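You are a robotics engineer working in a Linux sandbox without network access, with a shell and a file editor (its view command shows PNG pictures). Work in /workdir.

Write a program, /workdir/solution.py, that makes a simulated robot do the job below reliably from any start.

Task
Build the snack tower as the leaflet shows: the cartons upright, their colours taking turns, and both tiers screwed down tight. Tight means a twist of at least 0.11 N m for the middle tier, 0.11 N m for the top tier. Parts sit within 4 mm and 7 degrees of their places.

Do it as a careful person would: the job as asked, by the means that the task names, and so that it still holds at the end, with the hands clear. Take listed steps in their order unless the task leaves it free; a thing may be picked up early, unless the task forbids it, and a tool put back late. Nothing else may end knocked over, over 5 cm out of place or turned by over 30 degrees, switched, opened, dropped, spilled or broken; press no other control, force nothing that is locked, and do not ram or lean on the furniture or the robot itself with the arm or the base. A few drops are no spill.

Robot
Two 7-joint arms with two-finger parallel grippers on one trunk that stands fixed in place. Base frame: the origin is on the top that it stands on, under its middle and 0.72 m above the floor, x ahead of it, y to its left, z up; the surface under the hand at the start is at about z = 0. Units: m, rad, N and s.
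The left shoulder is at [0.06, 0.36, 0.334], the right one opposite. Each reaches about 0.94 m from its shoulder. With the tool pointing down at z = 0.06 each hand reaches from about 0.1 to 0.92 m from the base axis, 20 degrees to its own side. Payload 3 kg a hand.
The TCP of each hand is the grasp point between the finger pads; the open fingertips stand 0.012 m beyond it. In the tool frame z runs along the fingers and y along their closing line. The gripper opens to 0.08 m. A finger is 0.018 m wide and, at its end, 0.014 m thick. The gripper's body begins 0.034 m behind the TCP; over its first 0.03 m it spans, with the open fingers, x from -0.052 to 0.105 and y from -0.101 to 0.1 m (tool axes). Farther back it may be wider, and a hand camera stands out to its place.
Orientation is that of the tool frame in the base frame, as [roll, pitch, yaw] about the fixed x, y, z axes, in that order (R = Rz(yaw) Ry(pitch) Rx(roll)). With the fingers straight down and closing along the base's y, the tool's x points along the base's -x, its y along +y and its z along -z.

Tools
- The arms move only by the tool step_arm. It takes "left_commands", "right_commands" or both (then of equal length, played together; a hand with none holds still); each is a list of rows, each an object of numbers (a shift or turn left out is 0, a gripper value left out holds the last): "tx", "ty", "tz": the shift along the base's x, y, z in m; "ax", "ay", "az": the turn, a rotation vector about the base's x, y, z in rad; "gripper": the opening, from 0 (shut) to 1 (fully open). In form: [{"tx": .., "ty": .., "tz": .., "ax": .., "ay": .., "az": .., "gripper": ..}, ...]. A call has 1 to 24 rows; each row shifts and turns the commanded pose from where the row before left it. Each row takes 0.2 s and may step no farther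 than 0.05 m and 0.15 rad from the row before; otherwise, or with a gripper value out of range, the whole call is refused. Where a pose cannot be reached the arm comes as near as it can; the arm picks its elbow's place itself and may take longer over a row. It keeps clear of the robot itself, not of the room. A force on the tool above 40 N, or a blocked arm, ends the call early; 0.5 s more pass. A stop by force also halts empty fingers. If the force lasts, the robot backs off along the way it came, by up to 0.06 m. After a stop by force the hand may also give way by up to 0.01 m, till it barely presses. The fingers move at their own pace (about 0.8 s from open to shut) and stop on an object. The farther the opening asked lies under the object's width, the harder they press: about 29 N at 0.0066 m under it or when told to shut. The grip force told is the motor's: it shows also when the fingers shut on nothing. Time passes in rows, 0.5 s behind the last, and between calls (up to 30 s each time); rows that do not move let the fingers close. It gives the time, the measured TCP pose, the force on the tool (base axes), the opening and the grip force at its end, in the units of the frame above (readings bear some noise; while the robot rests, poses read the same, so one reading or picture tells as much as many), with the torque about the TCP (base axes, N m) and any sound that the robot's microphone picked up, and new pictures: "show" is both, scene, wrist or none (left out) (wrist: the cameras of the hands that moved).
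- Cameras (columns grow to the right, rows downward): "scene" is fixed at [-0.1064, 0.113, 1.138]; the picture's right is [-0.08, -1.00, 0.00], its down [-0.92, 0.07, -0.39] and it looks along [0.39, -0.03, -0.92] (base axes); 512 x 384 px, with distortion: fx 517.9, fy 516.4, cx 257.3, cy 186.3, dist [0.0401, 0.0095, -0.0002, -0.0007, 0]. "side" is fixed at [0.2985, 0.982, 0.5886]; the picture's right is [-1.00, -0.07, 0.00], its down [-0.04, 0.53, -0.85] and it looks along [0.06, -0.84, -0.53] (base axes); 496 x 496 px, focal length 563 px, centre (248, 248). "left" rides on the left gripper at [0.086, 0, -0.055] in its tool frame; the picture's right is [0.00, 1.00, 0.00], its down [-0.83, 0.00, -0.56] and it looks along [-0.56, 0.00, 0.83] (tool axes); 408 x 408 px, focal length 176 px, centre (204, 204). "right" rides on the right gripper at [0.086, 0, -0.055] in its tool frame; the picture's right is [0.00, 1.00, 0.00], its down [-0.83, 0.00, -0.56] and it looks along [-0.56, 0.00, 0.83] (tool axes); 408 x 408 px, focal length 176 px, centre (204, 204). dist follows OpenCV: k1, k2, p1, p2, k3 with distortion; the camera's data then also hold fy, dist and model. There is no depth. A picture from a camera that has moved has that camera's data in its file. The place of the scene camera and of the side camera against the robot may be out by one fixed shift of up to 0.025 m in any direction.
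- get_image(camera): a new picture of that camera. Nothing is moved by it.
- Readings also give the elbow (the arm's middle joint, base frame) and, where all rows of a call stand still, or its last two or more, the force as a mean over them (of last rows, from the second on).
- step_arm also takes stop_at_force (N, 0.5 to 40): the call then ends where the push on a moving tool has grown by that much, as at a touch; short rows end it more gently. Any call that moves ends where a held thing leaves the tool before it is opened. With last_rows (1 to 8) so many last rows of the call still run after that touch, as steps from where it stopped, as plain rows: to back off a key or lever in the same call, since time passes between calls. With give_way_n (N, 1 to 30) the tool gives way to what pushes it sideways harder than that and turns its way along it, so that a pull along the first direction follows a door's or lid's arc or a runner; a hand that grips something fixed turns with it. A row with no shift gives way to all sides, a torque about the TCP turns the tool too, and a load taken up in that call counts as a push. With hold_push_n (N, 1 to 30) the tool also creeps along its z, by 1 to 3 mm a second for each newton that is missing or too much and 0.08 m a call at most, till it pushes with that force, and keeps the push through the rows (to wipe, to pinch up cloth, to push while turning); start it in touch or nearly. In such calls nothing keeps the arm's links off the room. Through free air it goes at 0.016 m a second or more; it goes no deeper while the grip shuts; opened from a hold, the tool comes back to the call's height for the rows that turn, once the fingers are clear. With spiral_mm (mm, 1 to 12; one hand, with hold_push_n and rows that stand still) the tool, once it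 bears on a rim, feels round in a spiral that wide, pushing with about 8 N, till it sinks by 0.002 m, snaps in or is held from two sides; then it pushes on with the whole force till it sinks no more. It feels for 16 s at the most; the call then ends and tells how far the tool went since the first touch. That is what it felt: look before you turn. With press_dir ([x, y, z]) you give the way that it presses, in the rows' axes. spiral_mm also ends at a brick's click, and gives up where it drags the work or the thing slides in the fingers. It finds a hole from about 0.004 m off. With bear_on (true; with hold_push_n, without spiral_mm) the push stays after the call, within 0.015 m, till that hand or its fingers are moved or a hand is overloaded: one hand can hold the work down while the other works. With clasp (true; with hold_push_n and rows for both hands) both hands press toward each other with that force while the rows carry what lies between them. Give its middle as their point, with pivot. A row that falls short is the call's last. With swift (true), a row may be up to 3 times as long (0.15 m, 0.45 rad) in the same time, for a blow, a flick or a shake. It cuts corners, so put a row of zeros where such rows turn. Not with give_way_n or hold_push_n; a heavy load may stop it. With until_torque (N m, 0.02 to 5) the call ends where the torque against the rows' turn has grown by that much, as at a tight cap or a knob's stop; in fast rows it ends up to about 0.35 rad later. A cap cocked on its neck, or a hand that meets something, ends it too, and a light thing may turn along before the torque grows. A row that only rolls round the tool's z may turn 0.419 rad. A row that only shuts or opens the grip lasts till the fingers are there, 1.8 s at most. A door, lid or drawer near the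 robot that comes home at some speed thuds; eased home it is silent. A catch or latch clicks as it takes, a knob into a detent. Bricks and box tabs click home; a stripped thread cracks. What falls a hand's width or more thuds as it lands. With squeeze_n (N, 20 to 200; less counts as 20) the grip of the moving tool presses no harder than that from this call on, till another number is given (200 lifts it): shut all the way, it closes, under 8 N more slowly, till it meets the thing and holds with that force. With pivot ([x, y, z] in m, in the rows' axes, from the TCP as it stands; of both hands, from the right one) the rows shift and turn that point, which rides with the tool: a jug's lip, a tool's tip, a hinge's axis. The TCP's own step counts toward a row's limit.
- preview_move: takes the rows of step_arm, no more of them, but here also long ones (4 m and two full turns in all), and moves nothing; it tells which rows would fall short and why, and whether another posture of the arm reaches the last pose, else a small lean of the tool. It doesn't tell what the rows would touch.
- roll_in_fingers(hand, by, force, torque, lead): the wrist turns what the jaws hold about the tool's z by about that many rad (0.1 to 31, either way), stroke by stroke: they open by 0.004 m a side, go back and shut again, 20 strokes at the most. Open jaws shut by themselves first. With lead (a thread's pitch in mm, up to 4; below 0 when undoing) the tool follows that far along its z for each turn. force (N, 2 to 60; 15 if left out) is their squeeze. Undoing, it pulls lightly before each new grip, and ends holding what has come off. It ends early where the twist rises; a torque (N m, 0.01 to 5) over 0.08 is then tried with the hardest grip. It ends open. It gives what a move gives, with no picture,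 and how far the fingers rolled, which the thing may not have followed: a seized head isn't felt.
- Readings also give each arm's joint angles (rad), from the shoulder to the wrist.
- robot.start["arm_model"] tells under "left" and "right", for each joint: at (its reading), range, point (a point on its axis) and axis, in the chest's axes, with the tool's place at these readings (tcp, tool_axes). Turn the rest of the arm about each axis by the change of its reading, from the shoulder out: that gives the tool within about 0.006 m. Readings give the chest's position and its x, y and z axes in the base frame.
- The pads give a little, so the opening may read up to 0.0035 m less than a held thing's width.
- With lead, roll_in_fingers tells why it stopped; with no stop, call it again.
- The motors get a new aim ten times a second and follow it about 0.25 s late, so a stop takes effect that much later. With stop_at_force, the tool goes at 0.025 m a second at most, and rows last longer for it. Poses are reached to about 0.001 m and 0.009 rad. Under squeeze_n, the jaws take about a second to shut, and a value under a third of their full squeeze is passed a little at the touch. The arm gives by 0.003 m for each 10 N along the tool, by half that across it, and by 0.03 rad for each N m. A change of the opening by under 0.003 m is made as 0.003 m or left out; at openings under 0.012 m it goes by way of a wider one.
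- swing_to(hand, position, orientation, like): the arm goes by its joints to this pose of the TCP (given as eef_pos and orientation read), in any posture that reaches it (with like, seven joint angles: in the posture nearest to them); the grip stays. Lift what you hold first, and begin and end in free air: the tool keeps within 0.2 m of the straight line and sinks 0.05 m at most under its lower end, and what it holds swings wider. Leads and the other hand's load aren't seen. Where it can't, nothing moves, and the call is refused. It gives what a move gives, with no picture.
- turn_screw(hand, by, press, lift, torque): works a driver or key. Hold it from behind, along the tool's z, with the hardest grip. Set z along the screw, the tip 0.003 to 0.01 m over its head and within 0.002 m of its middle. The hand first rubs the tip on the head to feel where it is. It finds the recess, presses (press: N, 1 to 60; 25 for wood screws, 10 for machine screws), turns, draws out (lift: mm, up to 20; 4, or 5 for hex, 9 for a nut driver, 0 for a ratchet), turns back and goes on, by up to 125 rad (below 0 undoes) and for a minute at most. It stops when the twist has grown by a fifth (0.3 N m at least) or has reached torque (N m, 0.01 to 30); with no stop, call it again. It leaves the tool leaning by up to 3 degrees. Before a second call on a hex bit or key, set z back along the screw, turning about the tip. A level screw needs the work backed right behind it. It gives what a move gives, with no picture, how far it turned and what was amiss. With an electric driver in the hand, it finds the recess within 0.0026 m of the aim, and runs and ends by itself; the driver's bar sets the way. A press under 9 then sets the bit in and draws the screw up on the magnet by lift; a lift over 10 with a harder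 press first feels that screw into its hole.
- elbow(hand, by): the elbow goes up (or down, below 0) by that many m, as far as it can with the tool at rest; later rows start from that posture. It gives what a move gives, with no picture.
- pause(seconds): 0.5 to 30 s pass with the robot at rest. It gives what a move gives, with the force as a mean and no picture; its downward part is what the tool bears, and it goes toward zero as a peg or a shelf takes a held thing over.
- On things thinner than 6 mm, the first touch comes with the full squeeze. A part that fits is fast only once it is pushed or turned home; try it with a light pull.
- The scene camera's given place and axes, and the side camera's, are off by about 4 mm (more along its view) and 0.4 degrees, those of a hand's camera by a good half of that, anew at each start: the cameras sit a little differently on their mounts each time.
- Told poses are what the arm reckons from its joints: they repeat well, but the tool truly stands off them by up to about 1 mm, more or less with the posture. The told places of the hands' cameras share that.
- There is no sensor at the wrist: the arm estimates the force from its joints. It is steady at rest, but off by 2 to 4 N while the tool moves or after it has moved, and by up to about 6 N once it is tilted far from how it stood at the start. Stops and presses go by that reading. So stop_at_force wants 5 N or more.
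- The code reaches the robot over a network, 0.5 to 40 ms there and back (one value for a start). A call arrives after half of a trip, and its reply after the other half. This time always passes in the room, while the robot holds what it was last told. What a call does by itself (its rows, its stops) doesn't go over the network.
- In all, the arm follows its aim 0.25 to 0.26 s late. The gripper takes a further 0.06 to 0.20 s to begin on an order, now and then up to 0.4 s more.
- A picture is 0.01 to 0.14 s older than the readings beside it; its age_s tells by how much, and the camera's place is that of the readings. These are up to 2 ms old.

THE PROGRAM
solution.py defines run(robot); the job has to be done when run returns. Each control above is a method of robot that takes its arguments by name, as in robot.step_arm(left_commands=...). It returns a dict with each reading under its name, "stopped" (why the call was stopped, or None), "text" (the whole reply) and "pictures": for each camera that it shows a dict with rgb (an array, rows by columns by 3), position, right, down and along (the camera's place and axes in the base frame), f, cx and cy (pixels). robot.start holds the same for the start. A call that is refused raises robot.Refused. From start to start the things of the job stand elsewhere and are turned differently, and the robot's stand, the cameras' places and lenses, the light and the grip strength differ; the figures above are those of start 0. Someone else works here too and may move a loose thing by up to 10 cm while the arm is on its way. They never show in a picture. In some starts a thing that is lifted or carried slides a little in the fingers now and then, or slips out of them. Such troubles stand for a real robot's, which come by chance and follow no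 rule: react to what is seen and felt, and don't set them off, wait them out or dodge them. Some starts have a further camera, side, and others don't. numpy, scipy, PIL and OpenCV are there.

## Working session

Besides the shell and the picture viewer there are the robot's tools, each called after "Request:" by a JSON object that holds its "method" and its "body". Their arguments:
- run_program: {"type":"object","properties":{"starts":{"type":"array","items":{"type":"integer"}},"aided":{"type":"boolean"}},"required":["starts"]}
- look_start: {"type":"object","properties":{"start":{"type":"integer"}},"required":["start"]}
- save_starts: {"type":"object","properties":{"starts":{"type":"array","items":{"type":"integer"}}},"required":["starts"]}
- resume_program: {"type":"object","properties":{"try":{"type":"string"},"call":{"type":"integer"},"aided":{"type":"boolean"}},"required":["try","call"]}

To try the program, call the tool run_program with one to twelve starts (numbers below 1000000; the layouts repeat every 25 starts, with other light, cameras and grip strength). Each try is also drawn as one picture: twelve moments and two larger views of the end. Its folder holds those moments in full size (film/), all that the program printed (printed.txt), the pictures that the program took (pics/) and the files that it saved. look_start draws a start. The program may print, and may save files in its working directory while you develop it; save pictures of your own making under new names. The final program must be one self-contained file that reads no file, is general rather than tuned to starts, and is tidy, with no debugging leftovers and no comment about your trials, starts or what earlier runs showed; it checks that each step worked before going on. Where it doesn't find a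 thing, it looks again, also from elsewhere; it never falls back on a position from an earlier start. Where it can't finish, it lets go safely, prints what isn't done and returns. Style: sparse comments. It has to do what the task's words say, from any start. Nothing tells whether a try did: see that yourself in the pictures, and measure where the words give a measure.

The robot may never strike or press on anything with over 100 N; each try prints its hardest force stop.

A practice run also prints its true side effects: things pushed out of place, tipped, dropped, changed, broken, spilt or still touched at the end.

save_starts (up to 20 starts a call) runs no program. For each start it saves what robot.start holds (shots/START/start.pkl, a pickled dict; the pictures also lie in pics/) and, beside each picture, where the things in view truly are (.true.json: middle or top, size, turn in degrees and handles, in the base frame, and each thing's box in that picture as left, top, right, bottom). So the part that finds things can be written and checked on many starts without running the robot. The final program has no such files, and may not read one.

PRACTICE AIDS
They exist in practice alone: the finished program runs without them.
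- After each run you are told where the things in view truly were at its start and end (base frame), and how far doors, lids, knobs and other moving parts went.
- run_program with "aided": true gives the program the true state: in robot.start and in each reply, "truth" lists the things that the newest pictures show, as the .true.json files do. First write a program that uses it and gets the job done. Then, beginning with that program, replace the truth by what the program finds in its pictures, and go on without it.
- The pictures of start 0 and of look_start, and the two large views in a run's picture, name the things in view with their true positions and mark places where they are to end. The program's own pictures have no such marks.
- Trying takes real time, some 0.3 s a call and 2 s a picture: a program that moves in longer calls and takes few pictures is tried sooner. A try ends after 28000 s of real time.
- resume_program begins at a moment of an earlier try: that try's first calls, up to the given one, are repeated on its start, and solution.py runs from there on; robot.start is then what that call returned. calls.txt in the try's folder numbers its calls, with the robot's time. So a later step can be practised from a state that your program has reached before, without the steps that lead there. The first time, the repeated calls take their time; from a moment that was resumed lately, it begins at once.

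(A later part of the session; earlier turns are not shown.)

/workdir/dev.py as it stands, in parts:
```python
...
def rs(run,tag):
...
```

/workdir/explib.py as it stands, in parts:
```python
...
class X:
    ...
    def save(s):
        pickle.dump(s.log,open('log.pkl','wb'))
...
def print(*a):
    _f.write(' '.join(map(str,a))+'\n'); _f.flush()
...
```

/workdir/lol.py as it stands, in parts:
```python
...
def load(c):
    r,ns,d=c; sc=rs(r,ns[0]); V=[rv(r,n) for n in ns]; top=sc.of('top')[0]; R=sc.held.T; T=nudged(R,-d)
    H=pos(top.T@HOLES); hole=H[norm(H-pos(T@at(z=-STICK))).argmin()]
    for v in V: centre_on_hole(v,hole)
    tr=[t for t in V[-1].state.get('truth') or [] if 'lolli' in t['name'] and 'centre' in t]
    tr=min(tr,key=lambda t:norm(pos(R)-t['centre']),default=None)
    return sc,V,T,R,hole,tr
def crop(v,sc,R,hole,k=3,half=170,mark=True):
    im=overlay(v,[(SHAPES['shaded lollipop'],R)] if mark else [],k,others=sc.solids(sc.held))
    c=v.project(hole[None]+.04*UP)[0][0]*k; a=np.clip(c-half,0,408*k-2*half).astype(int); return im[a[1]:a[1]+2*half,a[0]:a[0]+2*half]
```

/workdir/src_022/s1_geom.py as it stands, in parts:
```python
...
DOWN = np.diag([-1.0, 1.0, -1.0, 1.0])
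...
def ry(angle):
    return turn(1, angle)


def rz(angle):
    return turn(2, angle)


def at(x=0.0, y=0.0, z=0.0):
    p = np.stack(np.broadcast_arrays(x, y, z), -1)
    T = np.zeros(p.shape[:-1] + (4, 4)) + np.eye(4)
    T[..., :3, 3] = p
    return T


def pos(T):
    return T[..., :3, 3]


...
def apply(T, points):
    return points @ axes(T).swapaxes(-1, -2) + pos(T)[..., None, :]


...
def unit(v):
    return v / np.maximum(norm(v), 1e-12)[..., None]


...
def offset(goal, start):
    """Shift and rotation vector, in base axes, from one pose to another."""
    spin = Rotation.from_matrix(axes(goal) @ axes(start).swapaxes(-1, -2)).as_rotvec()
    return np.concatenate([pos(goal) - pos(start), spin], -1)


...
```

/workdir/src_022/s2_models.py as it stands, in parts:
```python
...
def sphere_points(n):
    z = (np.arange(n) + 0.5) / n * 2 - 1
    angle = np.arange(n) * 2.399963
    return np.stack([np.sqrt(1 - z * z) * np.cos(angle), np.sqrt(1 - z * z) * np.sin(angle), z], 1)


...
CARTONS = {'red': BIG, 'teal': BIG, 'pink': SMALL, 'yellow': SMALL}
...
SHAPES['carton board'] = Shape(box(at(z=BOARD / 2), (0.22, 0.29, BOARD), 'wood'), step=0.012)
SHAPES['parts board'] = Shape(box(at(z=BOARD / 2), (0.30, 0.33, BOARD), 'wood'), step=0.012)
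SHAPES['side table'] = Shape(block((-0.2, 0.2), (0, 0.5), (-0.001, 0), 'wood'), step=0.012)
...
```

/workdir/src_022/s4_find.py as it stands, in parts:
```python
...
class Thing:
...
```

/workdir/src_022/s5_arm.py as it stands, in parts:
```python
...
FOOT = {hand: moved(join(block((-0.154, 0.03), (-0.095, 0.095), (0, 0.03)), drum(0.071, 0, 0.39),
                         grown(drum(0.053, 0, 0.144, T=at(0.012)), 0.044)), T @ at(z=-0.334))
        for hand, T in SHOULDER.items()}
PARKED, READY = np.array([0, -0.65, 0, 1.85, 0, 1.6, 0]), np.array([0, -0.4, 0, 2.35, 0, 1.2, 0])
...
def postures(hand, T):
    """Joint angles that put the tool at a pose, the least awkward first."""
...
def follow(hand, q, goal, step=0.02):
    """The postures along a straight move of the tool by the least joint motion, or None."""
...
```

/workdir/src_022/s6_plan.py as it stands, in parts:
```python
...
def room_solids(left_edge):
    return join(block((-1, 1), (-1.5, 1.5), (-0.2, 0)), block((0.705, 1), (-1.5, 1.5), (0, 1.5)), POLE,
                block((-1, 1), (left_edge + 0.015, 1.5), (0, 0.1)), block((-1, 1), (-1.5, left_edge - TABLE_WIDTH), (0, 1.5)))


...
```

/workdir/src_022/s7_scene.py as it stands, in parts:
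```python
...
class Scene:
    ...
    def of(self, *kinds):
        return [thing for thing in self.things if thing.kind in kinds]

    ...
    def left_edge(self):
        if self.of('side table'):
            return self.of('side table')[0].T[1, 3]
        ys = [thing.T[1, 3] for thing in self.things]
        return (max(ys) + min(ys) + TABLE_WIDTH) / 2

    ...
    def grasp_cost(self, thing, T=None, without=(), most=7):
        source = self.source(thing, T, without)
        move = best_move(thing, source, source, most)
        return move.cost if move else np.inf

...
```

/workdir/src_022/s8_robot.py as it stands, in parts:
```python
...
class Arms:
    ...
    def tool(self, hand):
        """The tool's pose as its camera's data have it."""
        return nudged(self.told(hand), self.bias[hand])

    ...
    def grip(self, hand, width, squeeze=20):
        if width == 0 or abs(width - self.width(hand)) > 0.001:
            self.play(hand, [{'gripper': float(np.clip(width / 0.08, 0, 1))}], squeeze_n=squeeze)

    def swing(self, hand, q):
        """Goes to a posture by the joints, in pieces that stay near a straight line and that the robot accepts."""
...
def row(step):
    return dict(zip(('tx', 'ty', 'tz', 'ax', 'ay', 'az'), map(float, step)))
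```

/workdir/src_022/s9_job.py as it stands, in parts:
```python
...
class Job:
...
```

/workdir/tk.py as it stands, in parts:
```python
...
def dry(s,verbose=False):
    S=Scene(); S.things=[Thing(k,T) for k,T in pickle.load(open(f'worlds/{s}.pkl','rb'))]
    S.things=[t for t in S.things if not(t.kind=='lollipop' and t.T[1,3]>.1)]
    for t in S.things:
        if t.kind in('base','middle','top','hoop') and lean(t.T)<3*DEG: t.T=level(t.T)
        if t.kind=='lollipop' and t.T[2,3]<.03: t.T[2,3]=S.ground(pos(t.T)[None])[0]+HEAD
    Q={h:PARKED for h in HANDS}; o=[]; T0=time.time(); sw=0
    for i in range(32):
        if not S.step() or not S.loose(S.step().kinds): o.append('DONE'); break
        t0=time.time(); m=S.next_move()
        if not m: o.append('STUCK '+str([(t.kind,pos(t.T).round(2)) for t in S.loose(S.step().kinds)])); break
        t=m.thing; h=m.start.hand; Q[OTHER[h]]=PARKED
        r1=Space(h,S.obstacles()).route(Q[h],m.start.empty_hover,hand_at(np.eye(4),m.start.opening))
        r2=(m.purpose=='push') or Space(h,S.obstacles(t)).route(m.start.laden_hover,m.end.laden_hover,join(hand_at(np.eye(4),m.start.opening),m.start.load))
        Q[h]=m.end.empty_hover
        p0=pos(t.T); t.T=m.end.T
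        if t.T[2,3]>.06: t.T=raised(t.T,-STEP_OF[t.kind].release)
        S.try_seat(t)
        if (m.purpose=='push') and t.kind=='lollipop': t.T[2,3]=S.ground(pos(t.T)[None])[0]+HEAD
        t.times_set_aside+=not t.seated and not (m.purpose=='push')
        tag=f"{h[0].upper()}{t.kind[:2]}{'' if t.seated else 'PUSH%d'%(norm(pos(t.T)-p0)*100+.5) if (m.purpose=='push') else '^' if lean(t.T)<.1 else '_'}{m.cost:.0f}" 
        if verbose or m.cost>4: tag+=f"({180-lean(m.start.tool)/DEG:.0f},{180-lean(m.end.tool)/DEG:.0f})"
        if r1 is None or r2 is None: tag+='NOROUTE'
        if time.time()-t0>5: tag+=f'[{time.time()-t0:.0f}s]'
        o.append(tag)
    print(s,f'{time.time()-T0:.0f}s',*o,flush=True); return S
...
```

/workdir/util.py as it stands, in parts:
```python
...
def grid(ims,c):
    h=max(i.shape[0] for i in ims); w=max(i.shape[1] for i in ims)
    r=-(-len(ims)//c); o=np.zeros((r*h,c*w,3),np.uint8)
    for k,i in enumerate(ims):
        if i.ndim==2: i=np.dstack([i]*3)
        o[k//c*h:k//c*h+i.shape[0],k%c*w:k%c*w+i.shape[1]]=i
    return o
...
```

View /workdir/v/a.png

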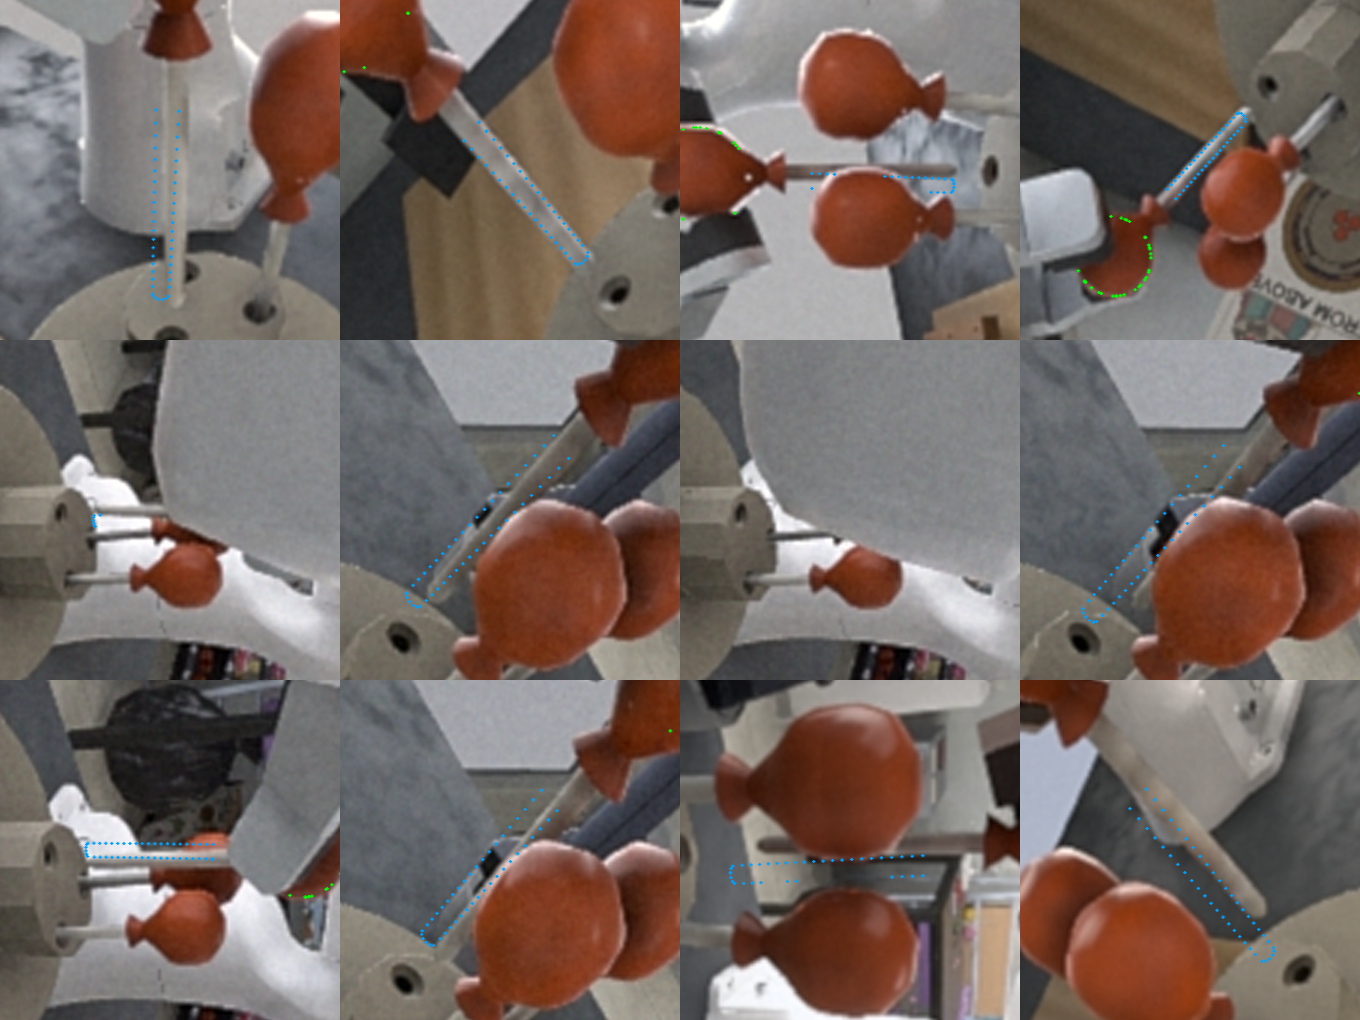

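```bash
cd /workdir && export OMP_NUM_THREADS=1 && cat > t2.py <<'E'
from dev import *
ims=[]
def top(sc,name):
    k=900; im=np.full((int(.32*k),int(.6*k),3),255,np.uint8)
    def px(p): return np.c_[(-.05-p[:,1])*k,(.38-p[:,0])*k].round().astype(np.int32)
    n=sphere_points(200)
    S=[(FOOT['right'],(200,200,200)),(room_solids(sc.left_edge())[2:],(150,150,150))]+[(t.solids,{'parts board':(230,200,150),'lollipop':(255,80,0),'holder':(0,120,0)}.get(t.kind,(150,150,255))) for t in sorted(sc.things,key=lambda t:(t.kind!='parts board')+(t.kind=='lollipop')) if t.kind in('parts board','lollipop','holder','base')]
    for ss,c in S:
        for s in ss:
            if s['T'][2,3]>.8: continue
            corner=np.sign(n) if not s['round'] else np.c_[unit(n[:,:2]),np.sign(n[:,2])]
            cv2.fillConvexPoly(im,cv2.convexHull(px(apply(s['T'],corner*s['half']+n*s['grow']))),c)
    for t in sc.of('lollipop'):
        cv2.putText(im,'%.1f'%sc.grasp_cost(t),tuple(px(pos(t.T)[None])[0]+(8,-8)),0,.5,(0,0,0),1)
    cv2.putText(im,name,(5,20),0,.7,(0,0,0),2); return im
for s in range(25):
    if s in(22,24):
        f=sorted(glob.glob(f'runs/022_start{s}/s*.pkl'),key=lambda f:int(f.split('/s')[-1][:-4]))[3]; sc=rs(f'022_start{s}',int(f.split('/s')[-1][:-4]))
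        pickle.dump([(t.kind,t.T) for t in sc.things],open(f'worlds/{s}.pkl','wb'))
    sc=Scene(); sc.things=[Thing(k,T) for k,T in pickle.load(open(f'worlds/{s}.pkl','rb')) if k not in CARTONS and k not in('hoop','middle','top')]
    if any(np.isinf(sc.grasp_cost(t)) for t in sc.of('lollipop')): ims.append(top(sc,str(s)))
print(len(ims)); save('a',grid(ims,3),.85)
E
python t2.py
```

```text
23
```

View /workdir/v/a.png

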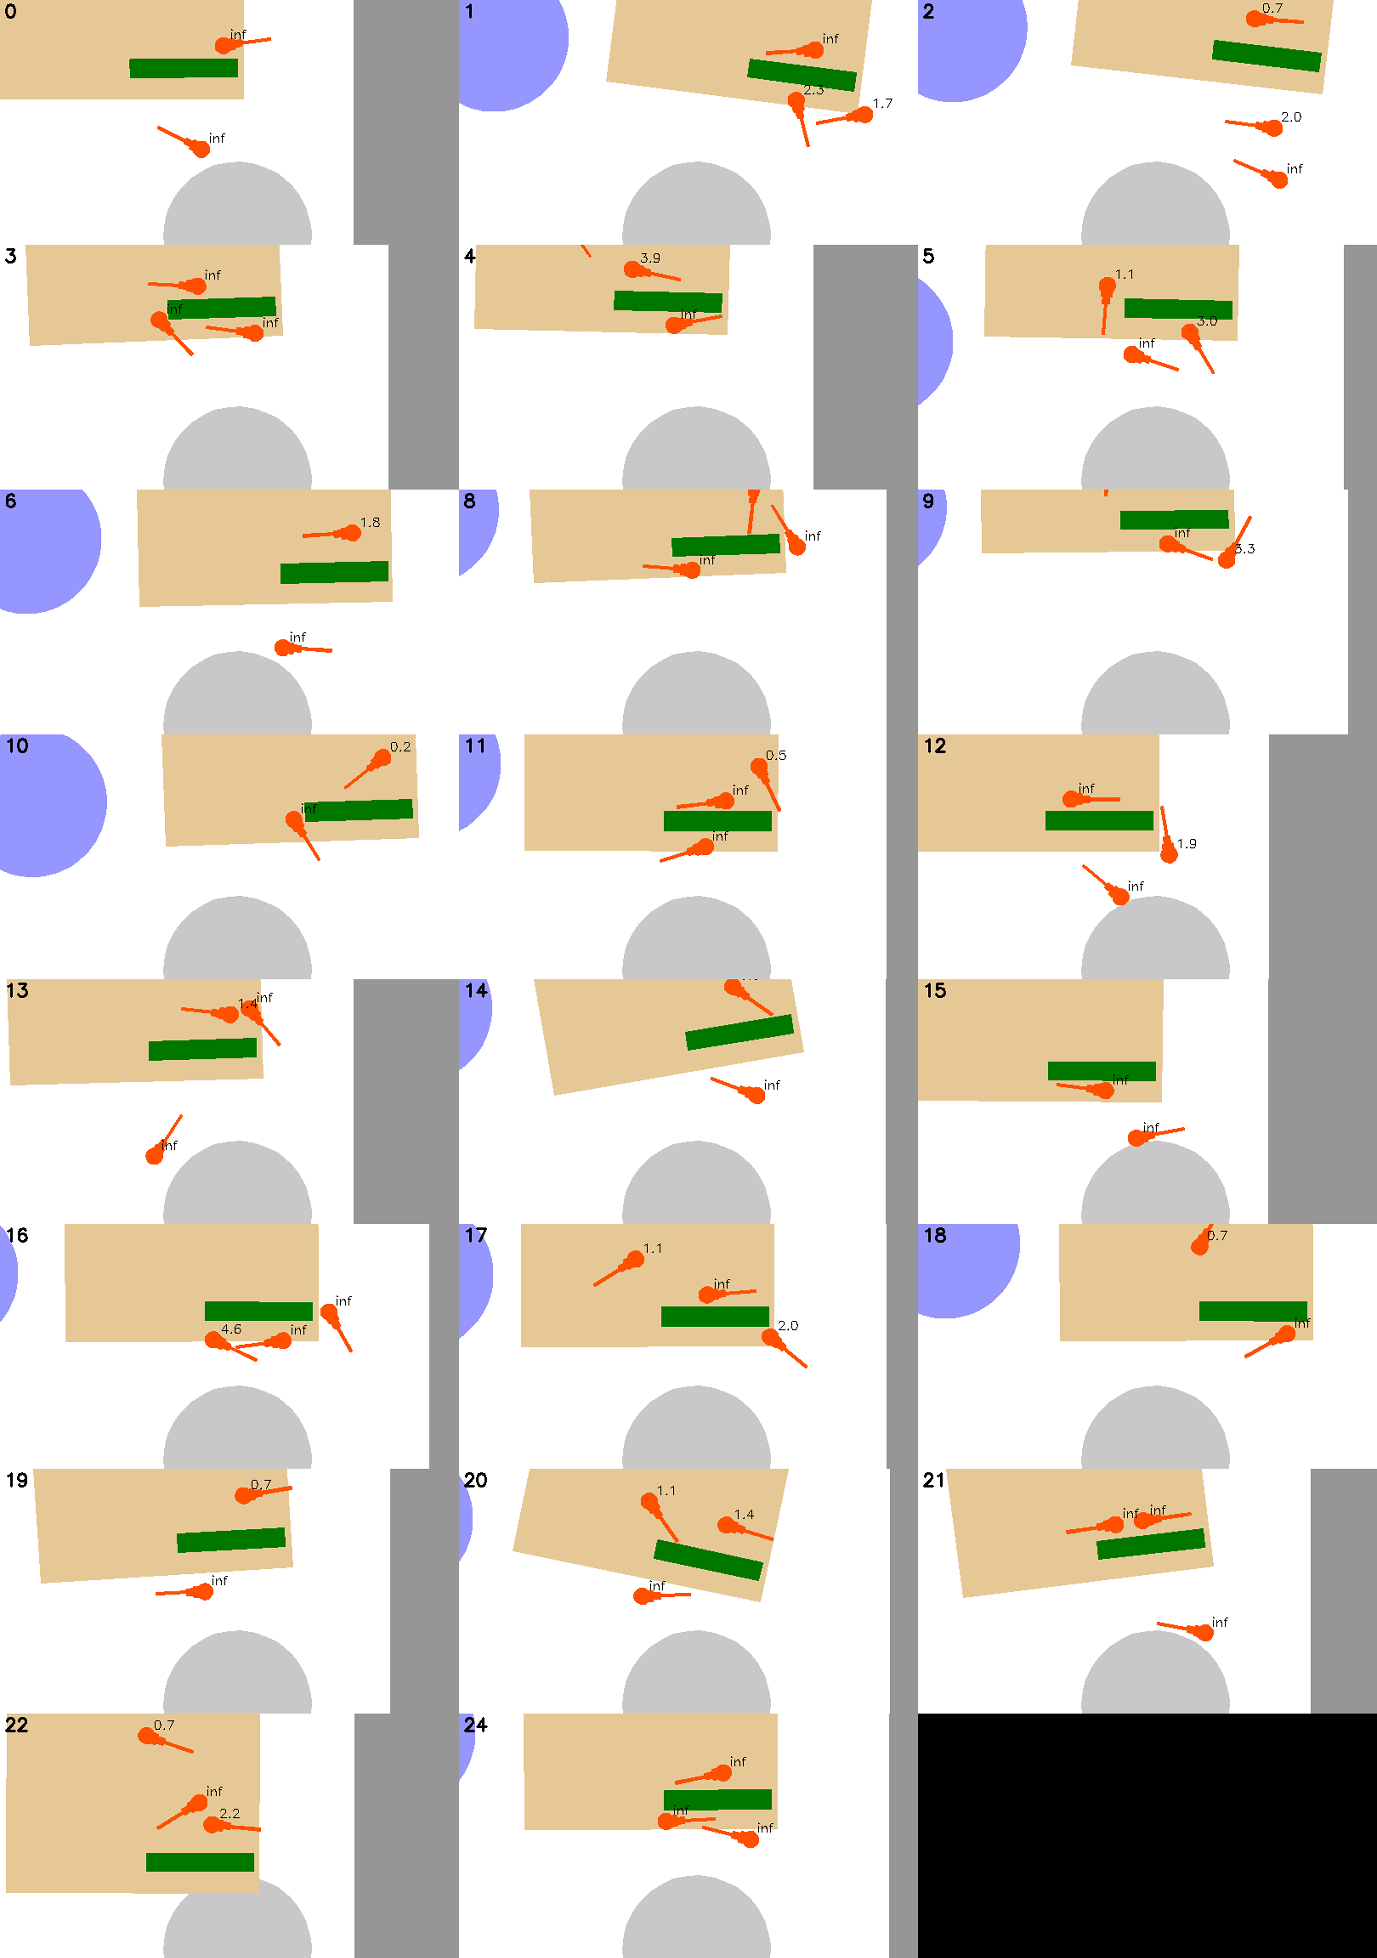

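```bash
cd /workdir && export OMP_NUM_THREADS=1 && cat mkexp.py && grep -n 'preview' *.py | head; grep -h 'SETBACK swing' runs/022_start24/out.txt | sort | uniq -c | cut -c1-400; grep -A14 'MOVE push lolli' runs/022_start24/out.txt | grep 'MOVE push\|SETBACK' | cut -c1-125 | head -50
```

```text
import glob,sys
s=''.join(open(f).read() for f in sorted(glob.glob('/workdir/src/s[0-9]*.py')))+open('/workdir/hooks.py').read()+'_LIMIT = 3000\n'+sys.stdin.read()
open('/workdir/solution.py','w').write(s); compile(s,'solution.py','exec')
     16 SETBACK swing_to was refused: it found no way there; nothing moved
MOVE push lollipop[ 0.216 -0.43   0.01 ] lean 89 -> [ 0.216 -0.4    0.01 ] lean 89 right cost 12.8 w-8 tilt 40/40 [1.9s] real
MOVE push lollipop[ 0.215 -0.4    0.011] lean 90 -> [ 0.223 -0.371  0.011] lean 90 right cost 13.8 w-8 tilt 20/20 [1.5s] real
MOVE push lollipop[ 0.303 -0.395  0.019] lean 82 -> [ 0.32  -0.37   0.019] lean 82 right cost 3.9 w-8 tilt 28/28 [1.8s] real 
MOVE push lollipop[ 0.24  -0.32   0.019] lean 82 -> [ 0.241 -0.35   0.019] lean 82 left cost 10.8 w-8 tilt 20/20 [0.8s] real 
SETBACK things are not where they were
MOVE push lollipop[ 0.222 -0.375  0.011] lean 89 -> [ 0.19  -0.26   0.011] lean 89 left cost 5.9 w-8 tilt 28/28 [1.5s] real 1
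SETBACK swing_to was refused: it found no way there; nothing moved
MOVE push lollipop[ 0.222 -0.375  0.011] lean 89 -> [ 0.19  -0.26   0.011] lean 89 left cost 7.0 w-8 tilt 28/28 [1.9s] real 1
SETBACK swing_to was refused: it found no way there; nothing moved
MOVE push lollipop[ 0.222 -0.375  0.011] lean 89 -> [ 0.19  -0.26   0.011] lean 89 left cost 8.0 w-8 tilt 28/28 [1.3s] real 1
SETBACK swing_to was refused: it found no way there; nothing moved
MOVE push lollipop[ 0.222 -0.375  0.011] lean 89 -> [ 0.19  -0.26   0.011] lean 89 left cost 9.0 w-8 tilt 28/28 [1.3s] real 1
SETBACK swing_to was refused: it found no way there; nothing moved
MOVE push lollipop[ 0.222 -0.375  0.011] lean 89 -> [ 0.19  -0.26   0.011] lean 89 left cost 10.0 w-8 tilt 28/28 [1.5s] real 
SETBACK swing_to was refused: it found no way there; nothing moved
MOVE push lollipop[ 0.222 -0.375  0.011] lean 89 -> [ 0.19  -0.26   0.011] lean 89 left cost 11.0 w-8 tilt 28/28 [1.4s] real 
SETBACK swing_to was refused: it found no way there; nothing moved
MOVE push lollipop[ 0.222 -0.375  0.011] lean 89 -> [ 0.19  -0.26   0.011] lean 89 left cost 12.0 w-8 tilt 28/28 [1.6s] real 
SETBACK swing_to was refused: it found no way there; nothing moved
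MOVE push lollipop[ 0.222 -0.375  0.011] lean 89 -> [ 0.222 -0.345  0.011] lean 89 right cost 12.8 w-8 tilt 40/40 [1.2s] real
SETBACK things are not where they were
MOVE push lollipop[ 0.219 -0.386  0.011] lean 86 -> [ 0.186 -0.271  0.011] lean 86 right cost 7.7 w-8 tilt 20/20 [1.4s] real 
SETBACK swing_to was refused: it found no way there; nothing moved
MOVE push lollipop[ 0.219 -0.386  0.011] lean 86 -> [ 0.186 -0.271  0.011] lean 86 right cost 8.7 w-8 tilt 20/20 [1.6s] real 
SETBACK swing_to was refused: it found no way there; nothing moved
MOVE push lollipop[ 0.219 -0.386  0.011] lean 86 -> [ 0.186 -0.271  0.011] lean 86 right cost 9.7 w-8 tilt 20/20 [1.3s] real 
SETBACK swing_to was refused: it found no way there; nothing moved
MOVE push lollipop[ 0.219 -0.386  0.011] lean 86 -> [ 0.186 -0.271  0.011] lean 86 right cost 10.7 w-8 tilt 20/20 [1.3s] real
SETBACK swing_to was refused: it found no way there; nothing moved
MOVE push lollipop[ 0.219 -0.386  0.011] lean 86 -> [ 0.186 -0.271  0.011] lean 86 right cost 11.7 w-8 tilt 20/20 [1.5s] real
SETBACK swing_to was refused: it found no way there; nothing moved
MOVE push lollipop[ 0.219 -0.386  0.011] lean 86 -> [ 0.186 -0.271  0.011] lean 86 right cost 12.7 w-8 tilt 20/20 [1.5s] real
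SETBACK swing_to was refused: it found no way there; nothing moved
MOVE push lollipop[ 0.219 -0.386  0.011] lean 86 -> [ 0.218 -0.356  0.011] lean 86 right cost 16.9 w-8 tilt 44/44 [1.3s] real
MOVE push lollipop[ 0.247 -0.32   0.019] lean 82 -> [ 0.245 -0.35   0.019] lean 82 left cost 12.6 w-8 tilt 28/28 [0.9s] real 
MOVE push lollipop[ 0.246 -0.334  0.018] lean 83 -> [ 0.244 -0.364  0.018] lean 83 left cost 13.1 w-8 tilt 28/28 [0.7s] real 
SETBACK things are not where they were
MOVE push lollipop[ 0.246 -0.326  0.019] lean 82 -> [ 0.246 -0.356  0.019] lean 82 right cost 12.7 w-8 tilt 44/44 [0.9s] real
MOVE push lollipop[ 0.217 -0.383  0.01 ] lean 90 -> [ 0.187 -0.267  0.01 ] lean 90 left cost 13.6 w-8 tilt 28/28 [1.4s] real 
SETBACK swing_to was refused: it found no way there; nothing moved
MOVE push lollipop[ 0.217 -0.383  0.01 ] lean 90 -> [ 0.187 -0.267  0.01 ] lean 90 right cost 13.7 w-8 tilt 20/20 [1.3s] real
MOVE push lollipop[ 0.244 -0.332  0.019] lean 83 -> [ 0.242 -0.361  0.019] lean 83 right cost 12.2 w-8 tilt 44/44 [1.4s] real
MOVE push lollipop[ 0.243 -0.354  0.019] lean 82 -> [ 0.234 -0.514  0.019] lean 82 right cost 11.3 w-8 tilt 0/0 [1.0s] real 2
SETBACK things are not where they were
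MOVE push lollipop[ 0.203 -0.346  0.012] lean 81 -> [ 0.193 -0.186  0.012] lean 81 left cost 10.1 w-8 tilt 20/20 [2.0s] real 
MOVE push lollipop[ 0.24  -0.341  0.019] lean 82 -> [ 0.229 -0.5    0.019] lean 82 right cost 8.8 w-8 tilt 40/40 [1.1s] real 
MOVE push lollipop[ 0.24  -0.352  0.02 ] lean 82 -> [ 0.232 -0.472  0.02 ] lean 82 right cost 8.1 w-8 tilt 40/40 [0.8s] real 
SETBACK things are not where they were
MOVE push lollipop[ 0.239 -0.351  0.019] lean 87 -> [ 0.242 -0.381  0.019] lean 87 left cost 10.6 w-8 tilt 20/20 [1.1s] real 
SETBACK things are not where they were
```

```bash
cd /workdir && export OMP_NUM_THREADS=1 && grep -B7 'SETBACK swing' runs/022_start24/out.txt | cut -c1-150 | sed -n '1,18p;52,66p'; grep -B4 'SETBACK swing' runs/022_start14/out.txt | cut -c1-150; python mkexp.py <<'E'
def _run(robot):
    a=Arms(robot); out=[]
    a.swing('left',PARKED)
    rng=np.random.default_rng(1)
    for hand in ('right','left'):
        a.swing(hand,postures(hand,at(.33,-.3 if hand=='right' else -.2,.2)@rz(0 if hand=='right' else -.5)@DOWN)[0]); a.grip(hand,0)
        n=0
        while n<(130 if hand=='right' else 60):
            az=rng.uniform(-1,1) if hand=='right' else rng.uniform(.2,1.4); yaw=rng.uniform(-1.7,1.7)+np.pi*(rng.random()<.15); tilt=rng.uniform(0,1.2); z=rng.choice([.02,.02,.02,.05,.1,.16])
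            def pose(D): return at(.06,-.36,z)@rz(az)@at(D)@ry(tilt)@rz(yaw)@DOWN
            q=follow(hand,a.q(hand),pose(.26))
            if q is None or follow(hand,q[-1],pose(.13)) is None: continue
            rows=[row(offset(pose(.26),a.tool(hand)))]+[row(offset(pose(.251),pose(.26)))]*23
            try: r=robot.preview_move(**{hand+'_commands':rows})
            except robot.Refused as e: r={'text':'REF '+str(e)}
            out.append((hand,az,yaw,tilt,z,q[-1],r['text'])); n+=1
        a.swing(hand,PARKED)
    _pickle.dump(out,open('probe.pkl','wb')); Job(robot)
E
```

```text
   672 1008.5 swin l dq 0.01 e(-0.2 -0.5 -0.1) q[ 0.4 -0.3  0.3  2.1  0.6  1.1 -0.8] z443.3 w47.2 
   673 1010.5 swin l dq 0.02 e(0.4 -0.5 0.4) q[ 1.   0.5  0.3  2.1 -0.2  0.2 -1.7] z132.3 w47.2 
   674 1013.2 step l n1 g0.0 e(0.0 0.2 0.1|0.0 -0.1 0.0) F[0.1, 0.1, 1.4] Tz 0.1 z132.4 w0.7 
  look v203 0.1s lollipop q0.79 d(6.9 -0.2 -0.3|0.2 0.9 -6.3) err(0.7 -0.6 0.0) tilt 82.1/82;
SETBACK things are not where they were
MOVE push lollipop[ 0.222 -0.375  0.011] lean 89 -> [ 0.19  -0.26   0.011] lean 89 left cost 5.9 w-8 tilt 28/28 [1.5s] real 1906
   676 1016.0 swin l dq 0.05 e(-0.4 -0.0 -0.6) q[ 1.   0.7  0.3  1.8  0.   0.4 -1.7] z133.1 w0.7 
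SETBACK swing_to was refused: it found no way there; nothing moved
MOVE push lollipop[ 0.222 -0.375  0.011] lean 89 -> [ 0.19  -0.26   0.011] lean 89 left cost 7.0 w-8 tilt 28/28 [1.9s] real 1911
SETBACK swing_to was refused: it found no way there; nothing moved
MOVE push lollipop[ 0.222 -0.375  0.011] lean 89 -> [ 0.19  -0.26   0.011] lean 89 left cost 8.0 w-8 tilt 28/28 [1.3s] real 1914
SETBACK swing_to was refused: it found no way there; nothing moved
MOVE push lollipop[ 0.222 -0.375  0.011] lean 89 -> [ 0.19  -0.26   0.011] lean 89 left cost 9.0 w-8 tilt 28/28 [1.3s] real 1917
SETBACK swing_to was refused: it found no way there; nothing moved
MOVE push lollipop[ 0.222 -0.375  0.011] lean 89 -> [ 0.19  -0.26   0.011] lean 89 left cost 10.0 w-8 tilt 28/28 [1.5s] real 1920
SETBACK swing_to was refused: it found no way there; nothing moved
MOVE push lollipop[ 0.222 -0.375  0.011] lean 89 -> [ 0.19  -0.26   0.011] lean 89 left cost 11.0 w-8 tilt 28/28 [1.4s] real 1923
SETBACK swing_to was refused: it found no way there; nothing moved
  look v258 0.0s DOUBT lollipop[ 0.24 -0.4   0.02]
 FOUND [0.2s] lollipop[ 0.23 -0.4   0.02] q0.83 missing {}
MOVE seat lollipop[ 0.229 -0.397  0.02 ] lean 74 -> [0.342 0.031 0.266] lean 0 left cost 3.1 w21 tilt 10/64 [0.1s] real 2460
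   902 1407.1 swin r dq 0.01 e(-0.2 0.0 0.1) q[-0.  -0.7  0.   1.8  0.   1.6 -1.8] z686.5 w0.0 
   903 1409.8 swin l dq 0.07 e(0.5 1.0 0.3) q[ 0.5  0.1  0.2  1.5 -0.   1.3 -1.4] z498.1 w0.0 
   904 1411.3 swin l dq 0.02 e(-0.5 0.1 -0.1) q[ 0.8  0.5  0.3  1.3 -0.1  1.2 -1.4] z334.1 w0.0 
   905 1413.1 swin l dq 0.04 e(0.4 0.3 -0.3) q[ 0.9  0.7  0.3  1.3 -0.1  1.1 -1.3] z239.6 w0.0 
SETBACK swing_to was refused: it found no way there; nothing moved
--
  look v264 0.1s lollipop q0.89 d(4.7 2.6 0.5|1.6 -1.7 -0.2) err(0.4 -1.0 -4.6) tilt 73.5/74;
SETBACK things are not where they were
MOVE seat lollipop[ 0.229 -0.396  0.015] lean 73 -> [0.342 0.031 0.266] lean 0 left cost 5.7 w21 tilt 0/73 [0.2s] real 2512
   925 1445.2 swin r dq 0.00 e(0.0 -0.3 0.6) q[-0.  -0.7  0.   1.8 -0.   1.6 -0.2] z687.0 w27.0 
   926 1448.1 swin l dq 0.08 e(0.2 0.0 -0.2) q[ 0.5  0.2  0.3  1.5 -0.3  1.4 -0.5] z490.4 w27.0 
   927 1449.7 swin l dq 0.01 e(-0.5 -0.1 0.2) q[ 0.8  0.6  0.4  1.3 -0.4  1.3 -0.9] z325.2 w27.0 
   432 607.1 swin r dq 0.07 e(-0.5 0.1 -0.9) q[ 1.   0.4 -0.9  2.3  1.   1.7 -1.1] z191.8 w30.8 
   433 608.6 swin r dq 0.08 e(-0.0 -0.4 0.5) q[ 1.2  0.8 -1.5  2.6  0.7  1.8 -1.4] z151.5 w30.8 
   434 609.8 swin r dq 0.05 e(-0.0 -0.1 0.1) q[ 1.3  1.1 -1.8  2.7  0.7  1.8 -1.6] z203.4 w30.8 
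   435 610.8 swin r dq 0.05 e(-0.2 -0.2 0.3) q[ 1.4  1.2 -1.9  2.7  0.6  1.9 -1.7] z235.4 w30.8 
SETBACK swing_to was refused: it found no way there; nothing moved
--
   438 622.2 swin r dq 0.00 e(0.7 0.5 0.1) q[-0.  -0.6  0.   1.8 -0.   1.6 -1.7] z686.7 w30.8 
   439 624.4 swin l dq 0.05 e(-0.7 -1.2 0.3) q[ 0.4  0.2  0.4  1.5 -0.3  1.2 -0.9] z488.2 w47.3 
   440 626.6 swin l dq 0.02 e(0.8 0.7 0.2) q[ 0.7  0.7  0.5  1.3 -0.5  1.  -1.3] z322.2 w47.3 
   441 628.4 swin l dq 0.00 e(0.2 -0.2 -0.9) q[ 0.8  0.9  0.6  1.2 -0.5  0.9 -1.5] z231.4 w47.3 
SETBACK swing_to was refused: it found no way there; nothing moved
```

Request:
{"method": "run_program", "body": {"starts": [6], "aided": true}}

```text
start 6: the program crashed; ended at 2 s after 1 calls; force stops 0; side effects: none; picture: runs/023_start6/film.png
truly, at the start (base frame, m): gold tower base middle [0.316, -0.083, 0.062], turned -180.0 degrees; red biscuit carton middle [0.446, 0.149, 0.052], turned -111.0 degrees; teal biscuit carton middle [0.226, 0.401, 0.011], turned -138.0 degrees; red biscuit carton middle [0.31, 0.287, 0.052], turned -149.0 degrees; teal biscuit carton middle [0.179, 0.092, 0.024], turned 5.0 degrees; red biscuit carton middle [0.394, 0.207, 0.052], turned -113.0 degrees; teal biscuit carton middle [0.379, 0.118, 0.052], turned -89.0 degrees; pink sweet carton middle [0.329, 0.203, 0.036], turned 175.0 degrees; yellow sweet carton middle [0.217, 0.231, 0.009], turned 55.0 degrees; pink sweet carton middle [0.379, 0.036, 0.009], turned -127.0 degrees; yellow sweet carton middle [0.213, 0.281, 0.009], turned 83.0 degrees; purple ribbon hoop middle [0.489, -0.56, 0.017], turned -146.0 degrees; orange lollipop middle [0.323, -0.481, 0.015], turned 3.0 degrees; orange lollipop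 middle [0.172, -0.445, 0.013], turned 169.0 degrees; orange lollipop middle [0.346, -0.623, 0.007], turned 162.0 degrees; middle tier middle [0.243, -0.314, 0.047], turned 94.0 degrees
truly, at the end (base frame, m): gold tower base middle [0.316, -0.083, 0.062], turned -180.0 degrees; red biscuit carton middle [0.446, 0.149, 0.052], turned -111.0 degrees; teal biscuit carton middle [0.226, 0.401, 0.011], turned -138.0 degrees; red biscuit carton middle [0.31, 0.287, 0.052], turned -149.0 degrees; teal biscuit carton middle [0.179, 0.092, 0.024], turned 5.0 degrees; red biscuit carton middle [0.394, 0.207, 0.052], turned -113.0 degrees; teal biscuit carton middle [0.379, 0.118, 0.052], turned -89.0 degrees; pink sweet carton middle [0.329, 0.203, 0.036], turned 175.0 degrees; yellow sweet carton middle [0.217, 0.231, 0.009], turned 55.0 degrees; pink sweet carton middle [0.379, 0.036, 0.009], turned -127.0 degrees; yellow sweet carton middle [0.213, 0.281, 0.009], turned 83.0 degrees; purple ribbon hoop middle [0.489, -0.56, 0.017], turned -146.0 degrees; orange lollipop middle [0.323, -0.481, 0.015], turned 3.0 degrees; orange lollipop middle [0.172, -0.445, 0.013], turned 169.0 degrees; orange lollipop middle [0.346, -0.623, 0.007], turned 162.0 degrees; middle tier middle [0.243, -0.314, 0.047], turned 94.0 degrees
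CRASH  a.swing(hand,postures(hand,at(.33,-.3 if hand=='right' else -.2,.2)@rz(0 if hand=='right' else -.5)@DOWN)[0]); a.grip(hand,0)
                 ~~~~~~~~~~~~~~~~~~~~~~~~~~~~~~~~~~~~~~~~~~~~~~~~~~~~~~~~~~~~~~~~~~~~~~~~~~~~~~~~~~~~~~~~~~~~^^^
IndexError: index 0 is out of bounds for axis 0 with size 0

Traceback (most recent call last):
  File "solution.py", line 2268, in run
    _snap('end'); _log('END', [t.kind for t in _J[0].scene.tower()], f'real {_time.time()-_T0:.0f} cpu {_time.process_time():.0f}')
    ~~~~~^^^^^^^
  File "solution.py", line 2233, in _snap
    j = _J[0]
        ~~^^^
IndexError: list index out of range
```

```bash
cd /workdir && export OMP_NUM_THREADS=1 && python mkexp.py <<'E'
def _run(robot):
    a=Job(robot).arms; out=[]
    a.swing('left',PARKED)
    rng=np.random.default_rng(1)
    for hand in ('right','left'):
        a.swing(hand,postures(hand,at(.38,-.3 if hand=='right' else -.15,.2)@ry(.3)@rz(0 if hand=='right' else -.5)@DOWN)[0]); a.grip(hand,0)
        n=0
        for _ in range(5000):
            if n>=(130 if hand=='right' else 60): break
            az=rng.uniform(-1,1) if hand=='right' else rng.uniform(.2,1.4); yaw=rng.uniform(-1.7,1.7)+np.pi*(rng.random()<.5); tilt=rng.uniform(0,1.2); z=rng.choice([.02,.02,.02,.05,.1,.16])
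            def pose(D): return at(.06,-.36,z)@rz(az)@at(D)@ry(tilt)@rz(yaw)@DOWN
            q=follow(hand,a.q(hand),pose(.26))
            if q is None or follow(hand,q[-1],pose(.13)) is None: continue
            rows=[row(offset(pose(.26),a.tool(hand)))]+[row(offset(pose(.251),pose(.26)))]*23
            try: r=robot.preview_move(**{hand+'_commands':rows})
            except robot.Refused as e: r={'text':'REF '+str(e)}
            out.append((hand,az,yaw,tilt,z,q[-1],r['text'])); n+=1
        _pickle.dump(out,open('probe.pkl','wb'))
        a.swing(hand,PARKED)
E
```

```text
(no output)
```

Request:
{"method": "run_program", "body": {"starts": [6], "aided": true}}

```text
start 6: the program ran to its end; ended at 27 s after 197 calls; force stops 0; side effects: none; picture: runs/024_start6/film.png
truly, at the start (base frame, m): gold tower base middle [0.316, -0.083, 0.062], turned -180.0 degrees; red biscuit carton middle [0.446, 0.149, 0.052], turned -111.0 degrees; teal biscuit carton middle [0.226, 0.401, 0.011], turned -138.0 degrees; red biscuit carton middle [0.31, 0.287, 0.052], turned -149.0 degrees; teal biscuit carton middle [0.179, 0.092, 0.024], turned 5.0 degrees; red biscuit carton middle [0.394, 0.207, 0.052], turned -113.0 degrees; teal biscuit carton middle [0.379, 0.118, 0.052], turned -89.0 degrees; pink sweet carton middle [0.329, 0.203, 0.036], turned 175.0 degrees; yellow sweet carton middle [0.217, 0.231, 0.009], turned 55.0 degrees; pink sweet carton middle [0.379, 0.036, 0.009], turned -127.0 degrees; yellow sweet carton middle [0.213, 0.281, 0.009], turned 83.0 degrees; purple ribbon hoop middle [0.489, -0.56, 0.017], turned -146.0 degrees; orange lollipop middle [0.323, -0.481, 0.015], turned 3.0 degrees; orange lollipop middle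 [0.172, -0.445, 0.013], turned 169.0 degrees; orange lollipop middle [0.346, -0.623, 0.007], turned 162.0 degrees; middle tier middle [0.243, -0.314, 0.047], turned 94.0 degrees
truly, at the end (base frame, m): gold tower base middle [0.316, -0.083, 0.062], turned -180.0 degrees; red biscuit carton middle [0.446, 0.149, 0.052], turned -111.0 degrees; teal biscuit carton middle [0.226, 0.401, 0.011], turned -138.0 degrees; red biscuit carton middle [0.31, 0.287, 0.052], turned -149.0 degrees; teal biscuit carton middle [0.179, 0.092, 0.024], turned 5.0 degrees; red biscuit carton middle [0.394, 0.207, 0.052], turned -113.0 degrees; teal biscuit carton middle [0.379, 0.118, 0.052], turned -89.0 degrees; pink sweet carton middle [0.329, 0.203, 0.036], turned 175.0 degrees; yellow sweet carton middle [0.217, 0.231, 0.009], turned 55.0 degrees; pink sweet carton middle [0.379, 0.036, 0.009], turned -127.0 degrees; yellow sweet carton middle [0.213, 0.281, 0.009], turned 83.0 degrees; purple ribbon hoop middle [0.489, -0.56, 0.017], turned -146.0 degrees; orange lollipop middle [0.323, -0.481, 0.015], turned 3.0 degrees; orange lollipop middle [0.172, -0.445, 0.013], turned 169.0 degrees; orange lollipop middle [0.346, -0.623, 0.007], turned 162.0 degrees; middle tier middle [0.243, -0.314, 0.047], turned 94.0 degrees
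```

```bash
cd /workdir && python -c "
import pickle,re,collections
P=pickle.load(open('runs/024_start6/probe.pkl','rb')); print(len(P)); print(P[0][-1][:1200])
c=collections.Counter()
for p in P:
    for l in set(re.sub(r'[-\d.]+','#',l)[:170] for l in p[-1].split('\n')): c[l]+=1
for k,v in c.most_common(14): print(v,k)"
```

```text
190
right hand would fall short: row 19, 20, 21, 22, 23, 24 (row 19: the arm would meet the robot's body; short by 0.011 m and 0.0 rad; no clear posture reaches the last pose from here)
51 right hand would fall short: row #, #, #, #, #, #, # (row #: the arm would meet the robot's body; short by # m and # rad; no clear posture reaches the last pose from here
30 right hand would fall short: row #, #, #, #, #, # (row #: the arm would meet the robot's body; short by # m and # rad; no clear posture reaches the last pose from here)
27 right hand would fall short: row #, #, #, #, #, #, #, # (row #: the arm would meet the robot's body; short by # m and # rad; no clear posture reaches the last pose from h
14 right hand would fall short: row #, #, #, #, #, #, #, #, # (row #: the arm would meet the robot's body; short by # m and # rad; no clear posture reaches the last pose fro
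12 left hand would fall short: row #, #, #, #, #, #, # (row #: the arm would meet the robot's body; short by # m and # rad; no clear posture reaches the last pose from here)
8 left hand would fall short: row #, #, #, #, #, #, #, #, # (row #: the arm would meet the robot's body; short by # m and # rad; no clear posture reaches the last pose from
8 left hand would fall short: row #, #, #, #, #, #, #, # (row #: the arm would meet the robot's body; short by # m and # rad; no clear posture reaches the last pose from he
6 left hand would fall short: row #, #, #, #, #, #, #, #, #, #, #, #, #, # (row #: the arm would meet the robot's body; short by # m and # rad; no clear posture reaches the
5 right hand would fall short: row #, #, #, #, # (row #: the arm would meet the robot's body; short by # m and # rad; no clear posture reaches the last pose from here)
5 left hand would fall short: row #, #, #, #, #, #, #, #, #, #, #, # (row #: the arm would meet the robot's body; short by # m and # rad; no clear posture reaches the last 
4 left hand would fall short: row #, #, #, #, #, #, #, #, #, #, #, #, #, #, #, # (row #: the arm would meet the robot's body; short by # m and # rad; no clear posture reach
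3 right hand would fall short: row #, #, #, #, #, #, #, #, #, # (row #: the arm would meet the robot's body; short by # m and # rad; no clear posture reaches the last pose 
3 left hand would fall short: row #, #, #, #, #, #, #, #, #, #, #, #, #, #, #, #, # (row #: the arm would meet the robot's body; short by # m and # rad; no clear posture re
3 left hand would fall short: row #, #, #, #, #, #, #, #, #, #, # (row #: the arm would meet the robot's body; short by # m and # rad; no clear posture reaches the last pos
```

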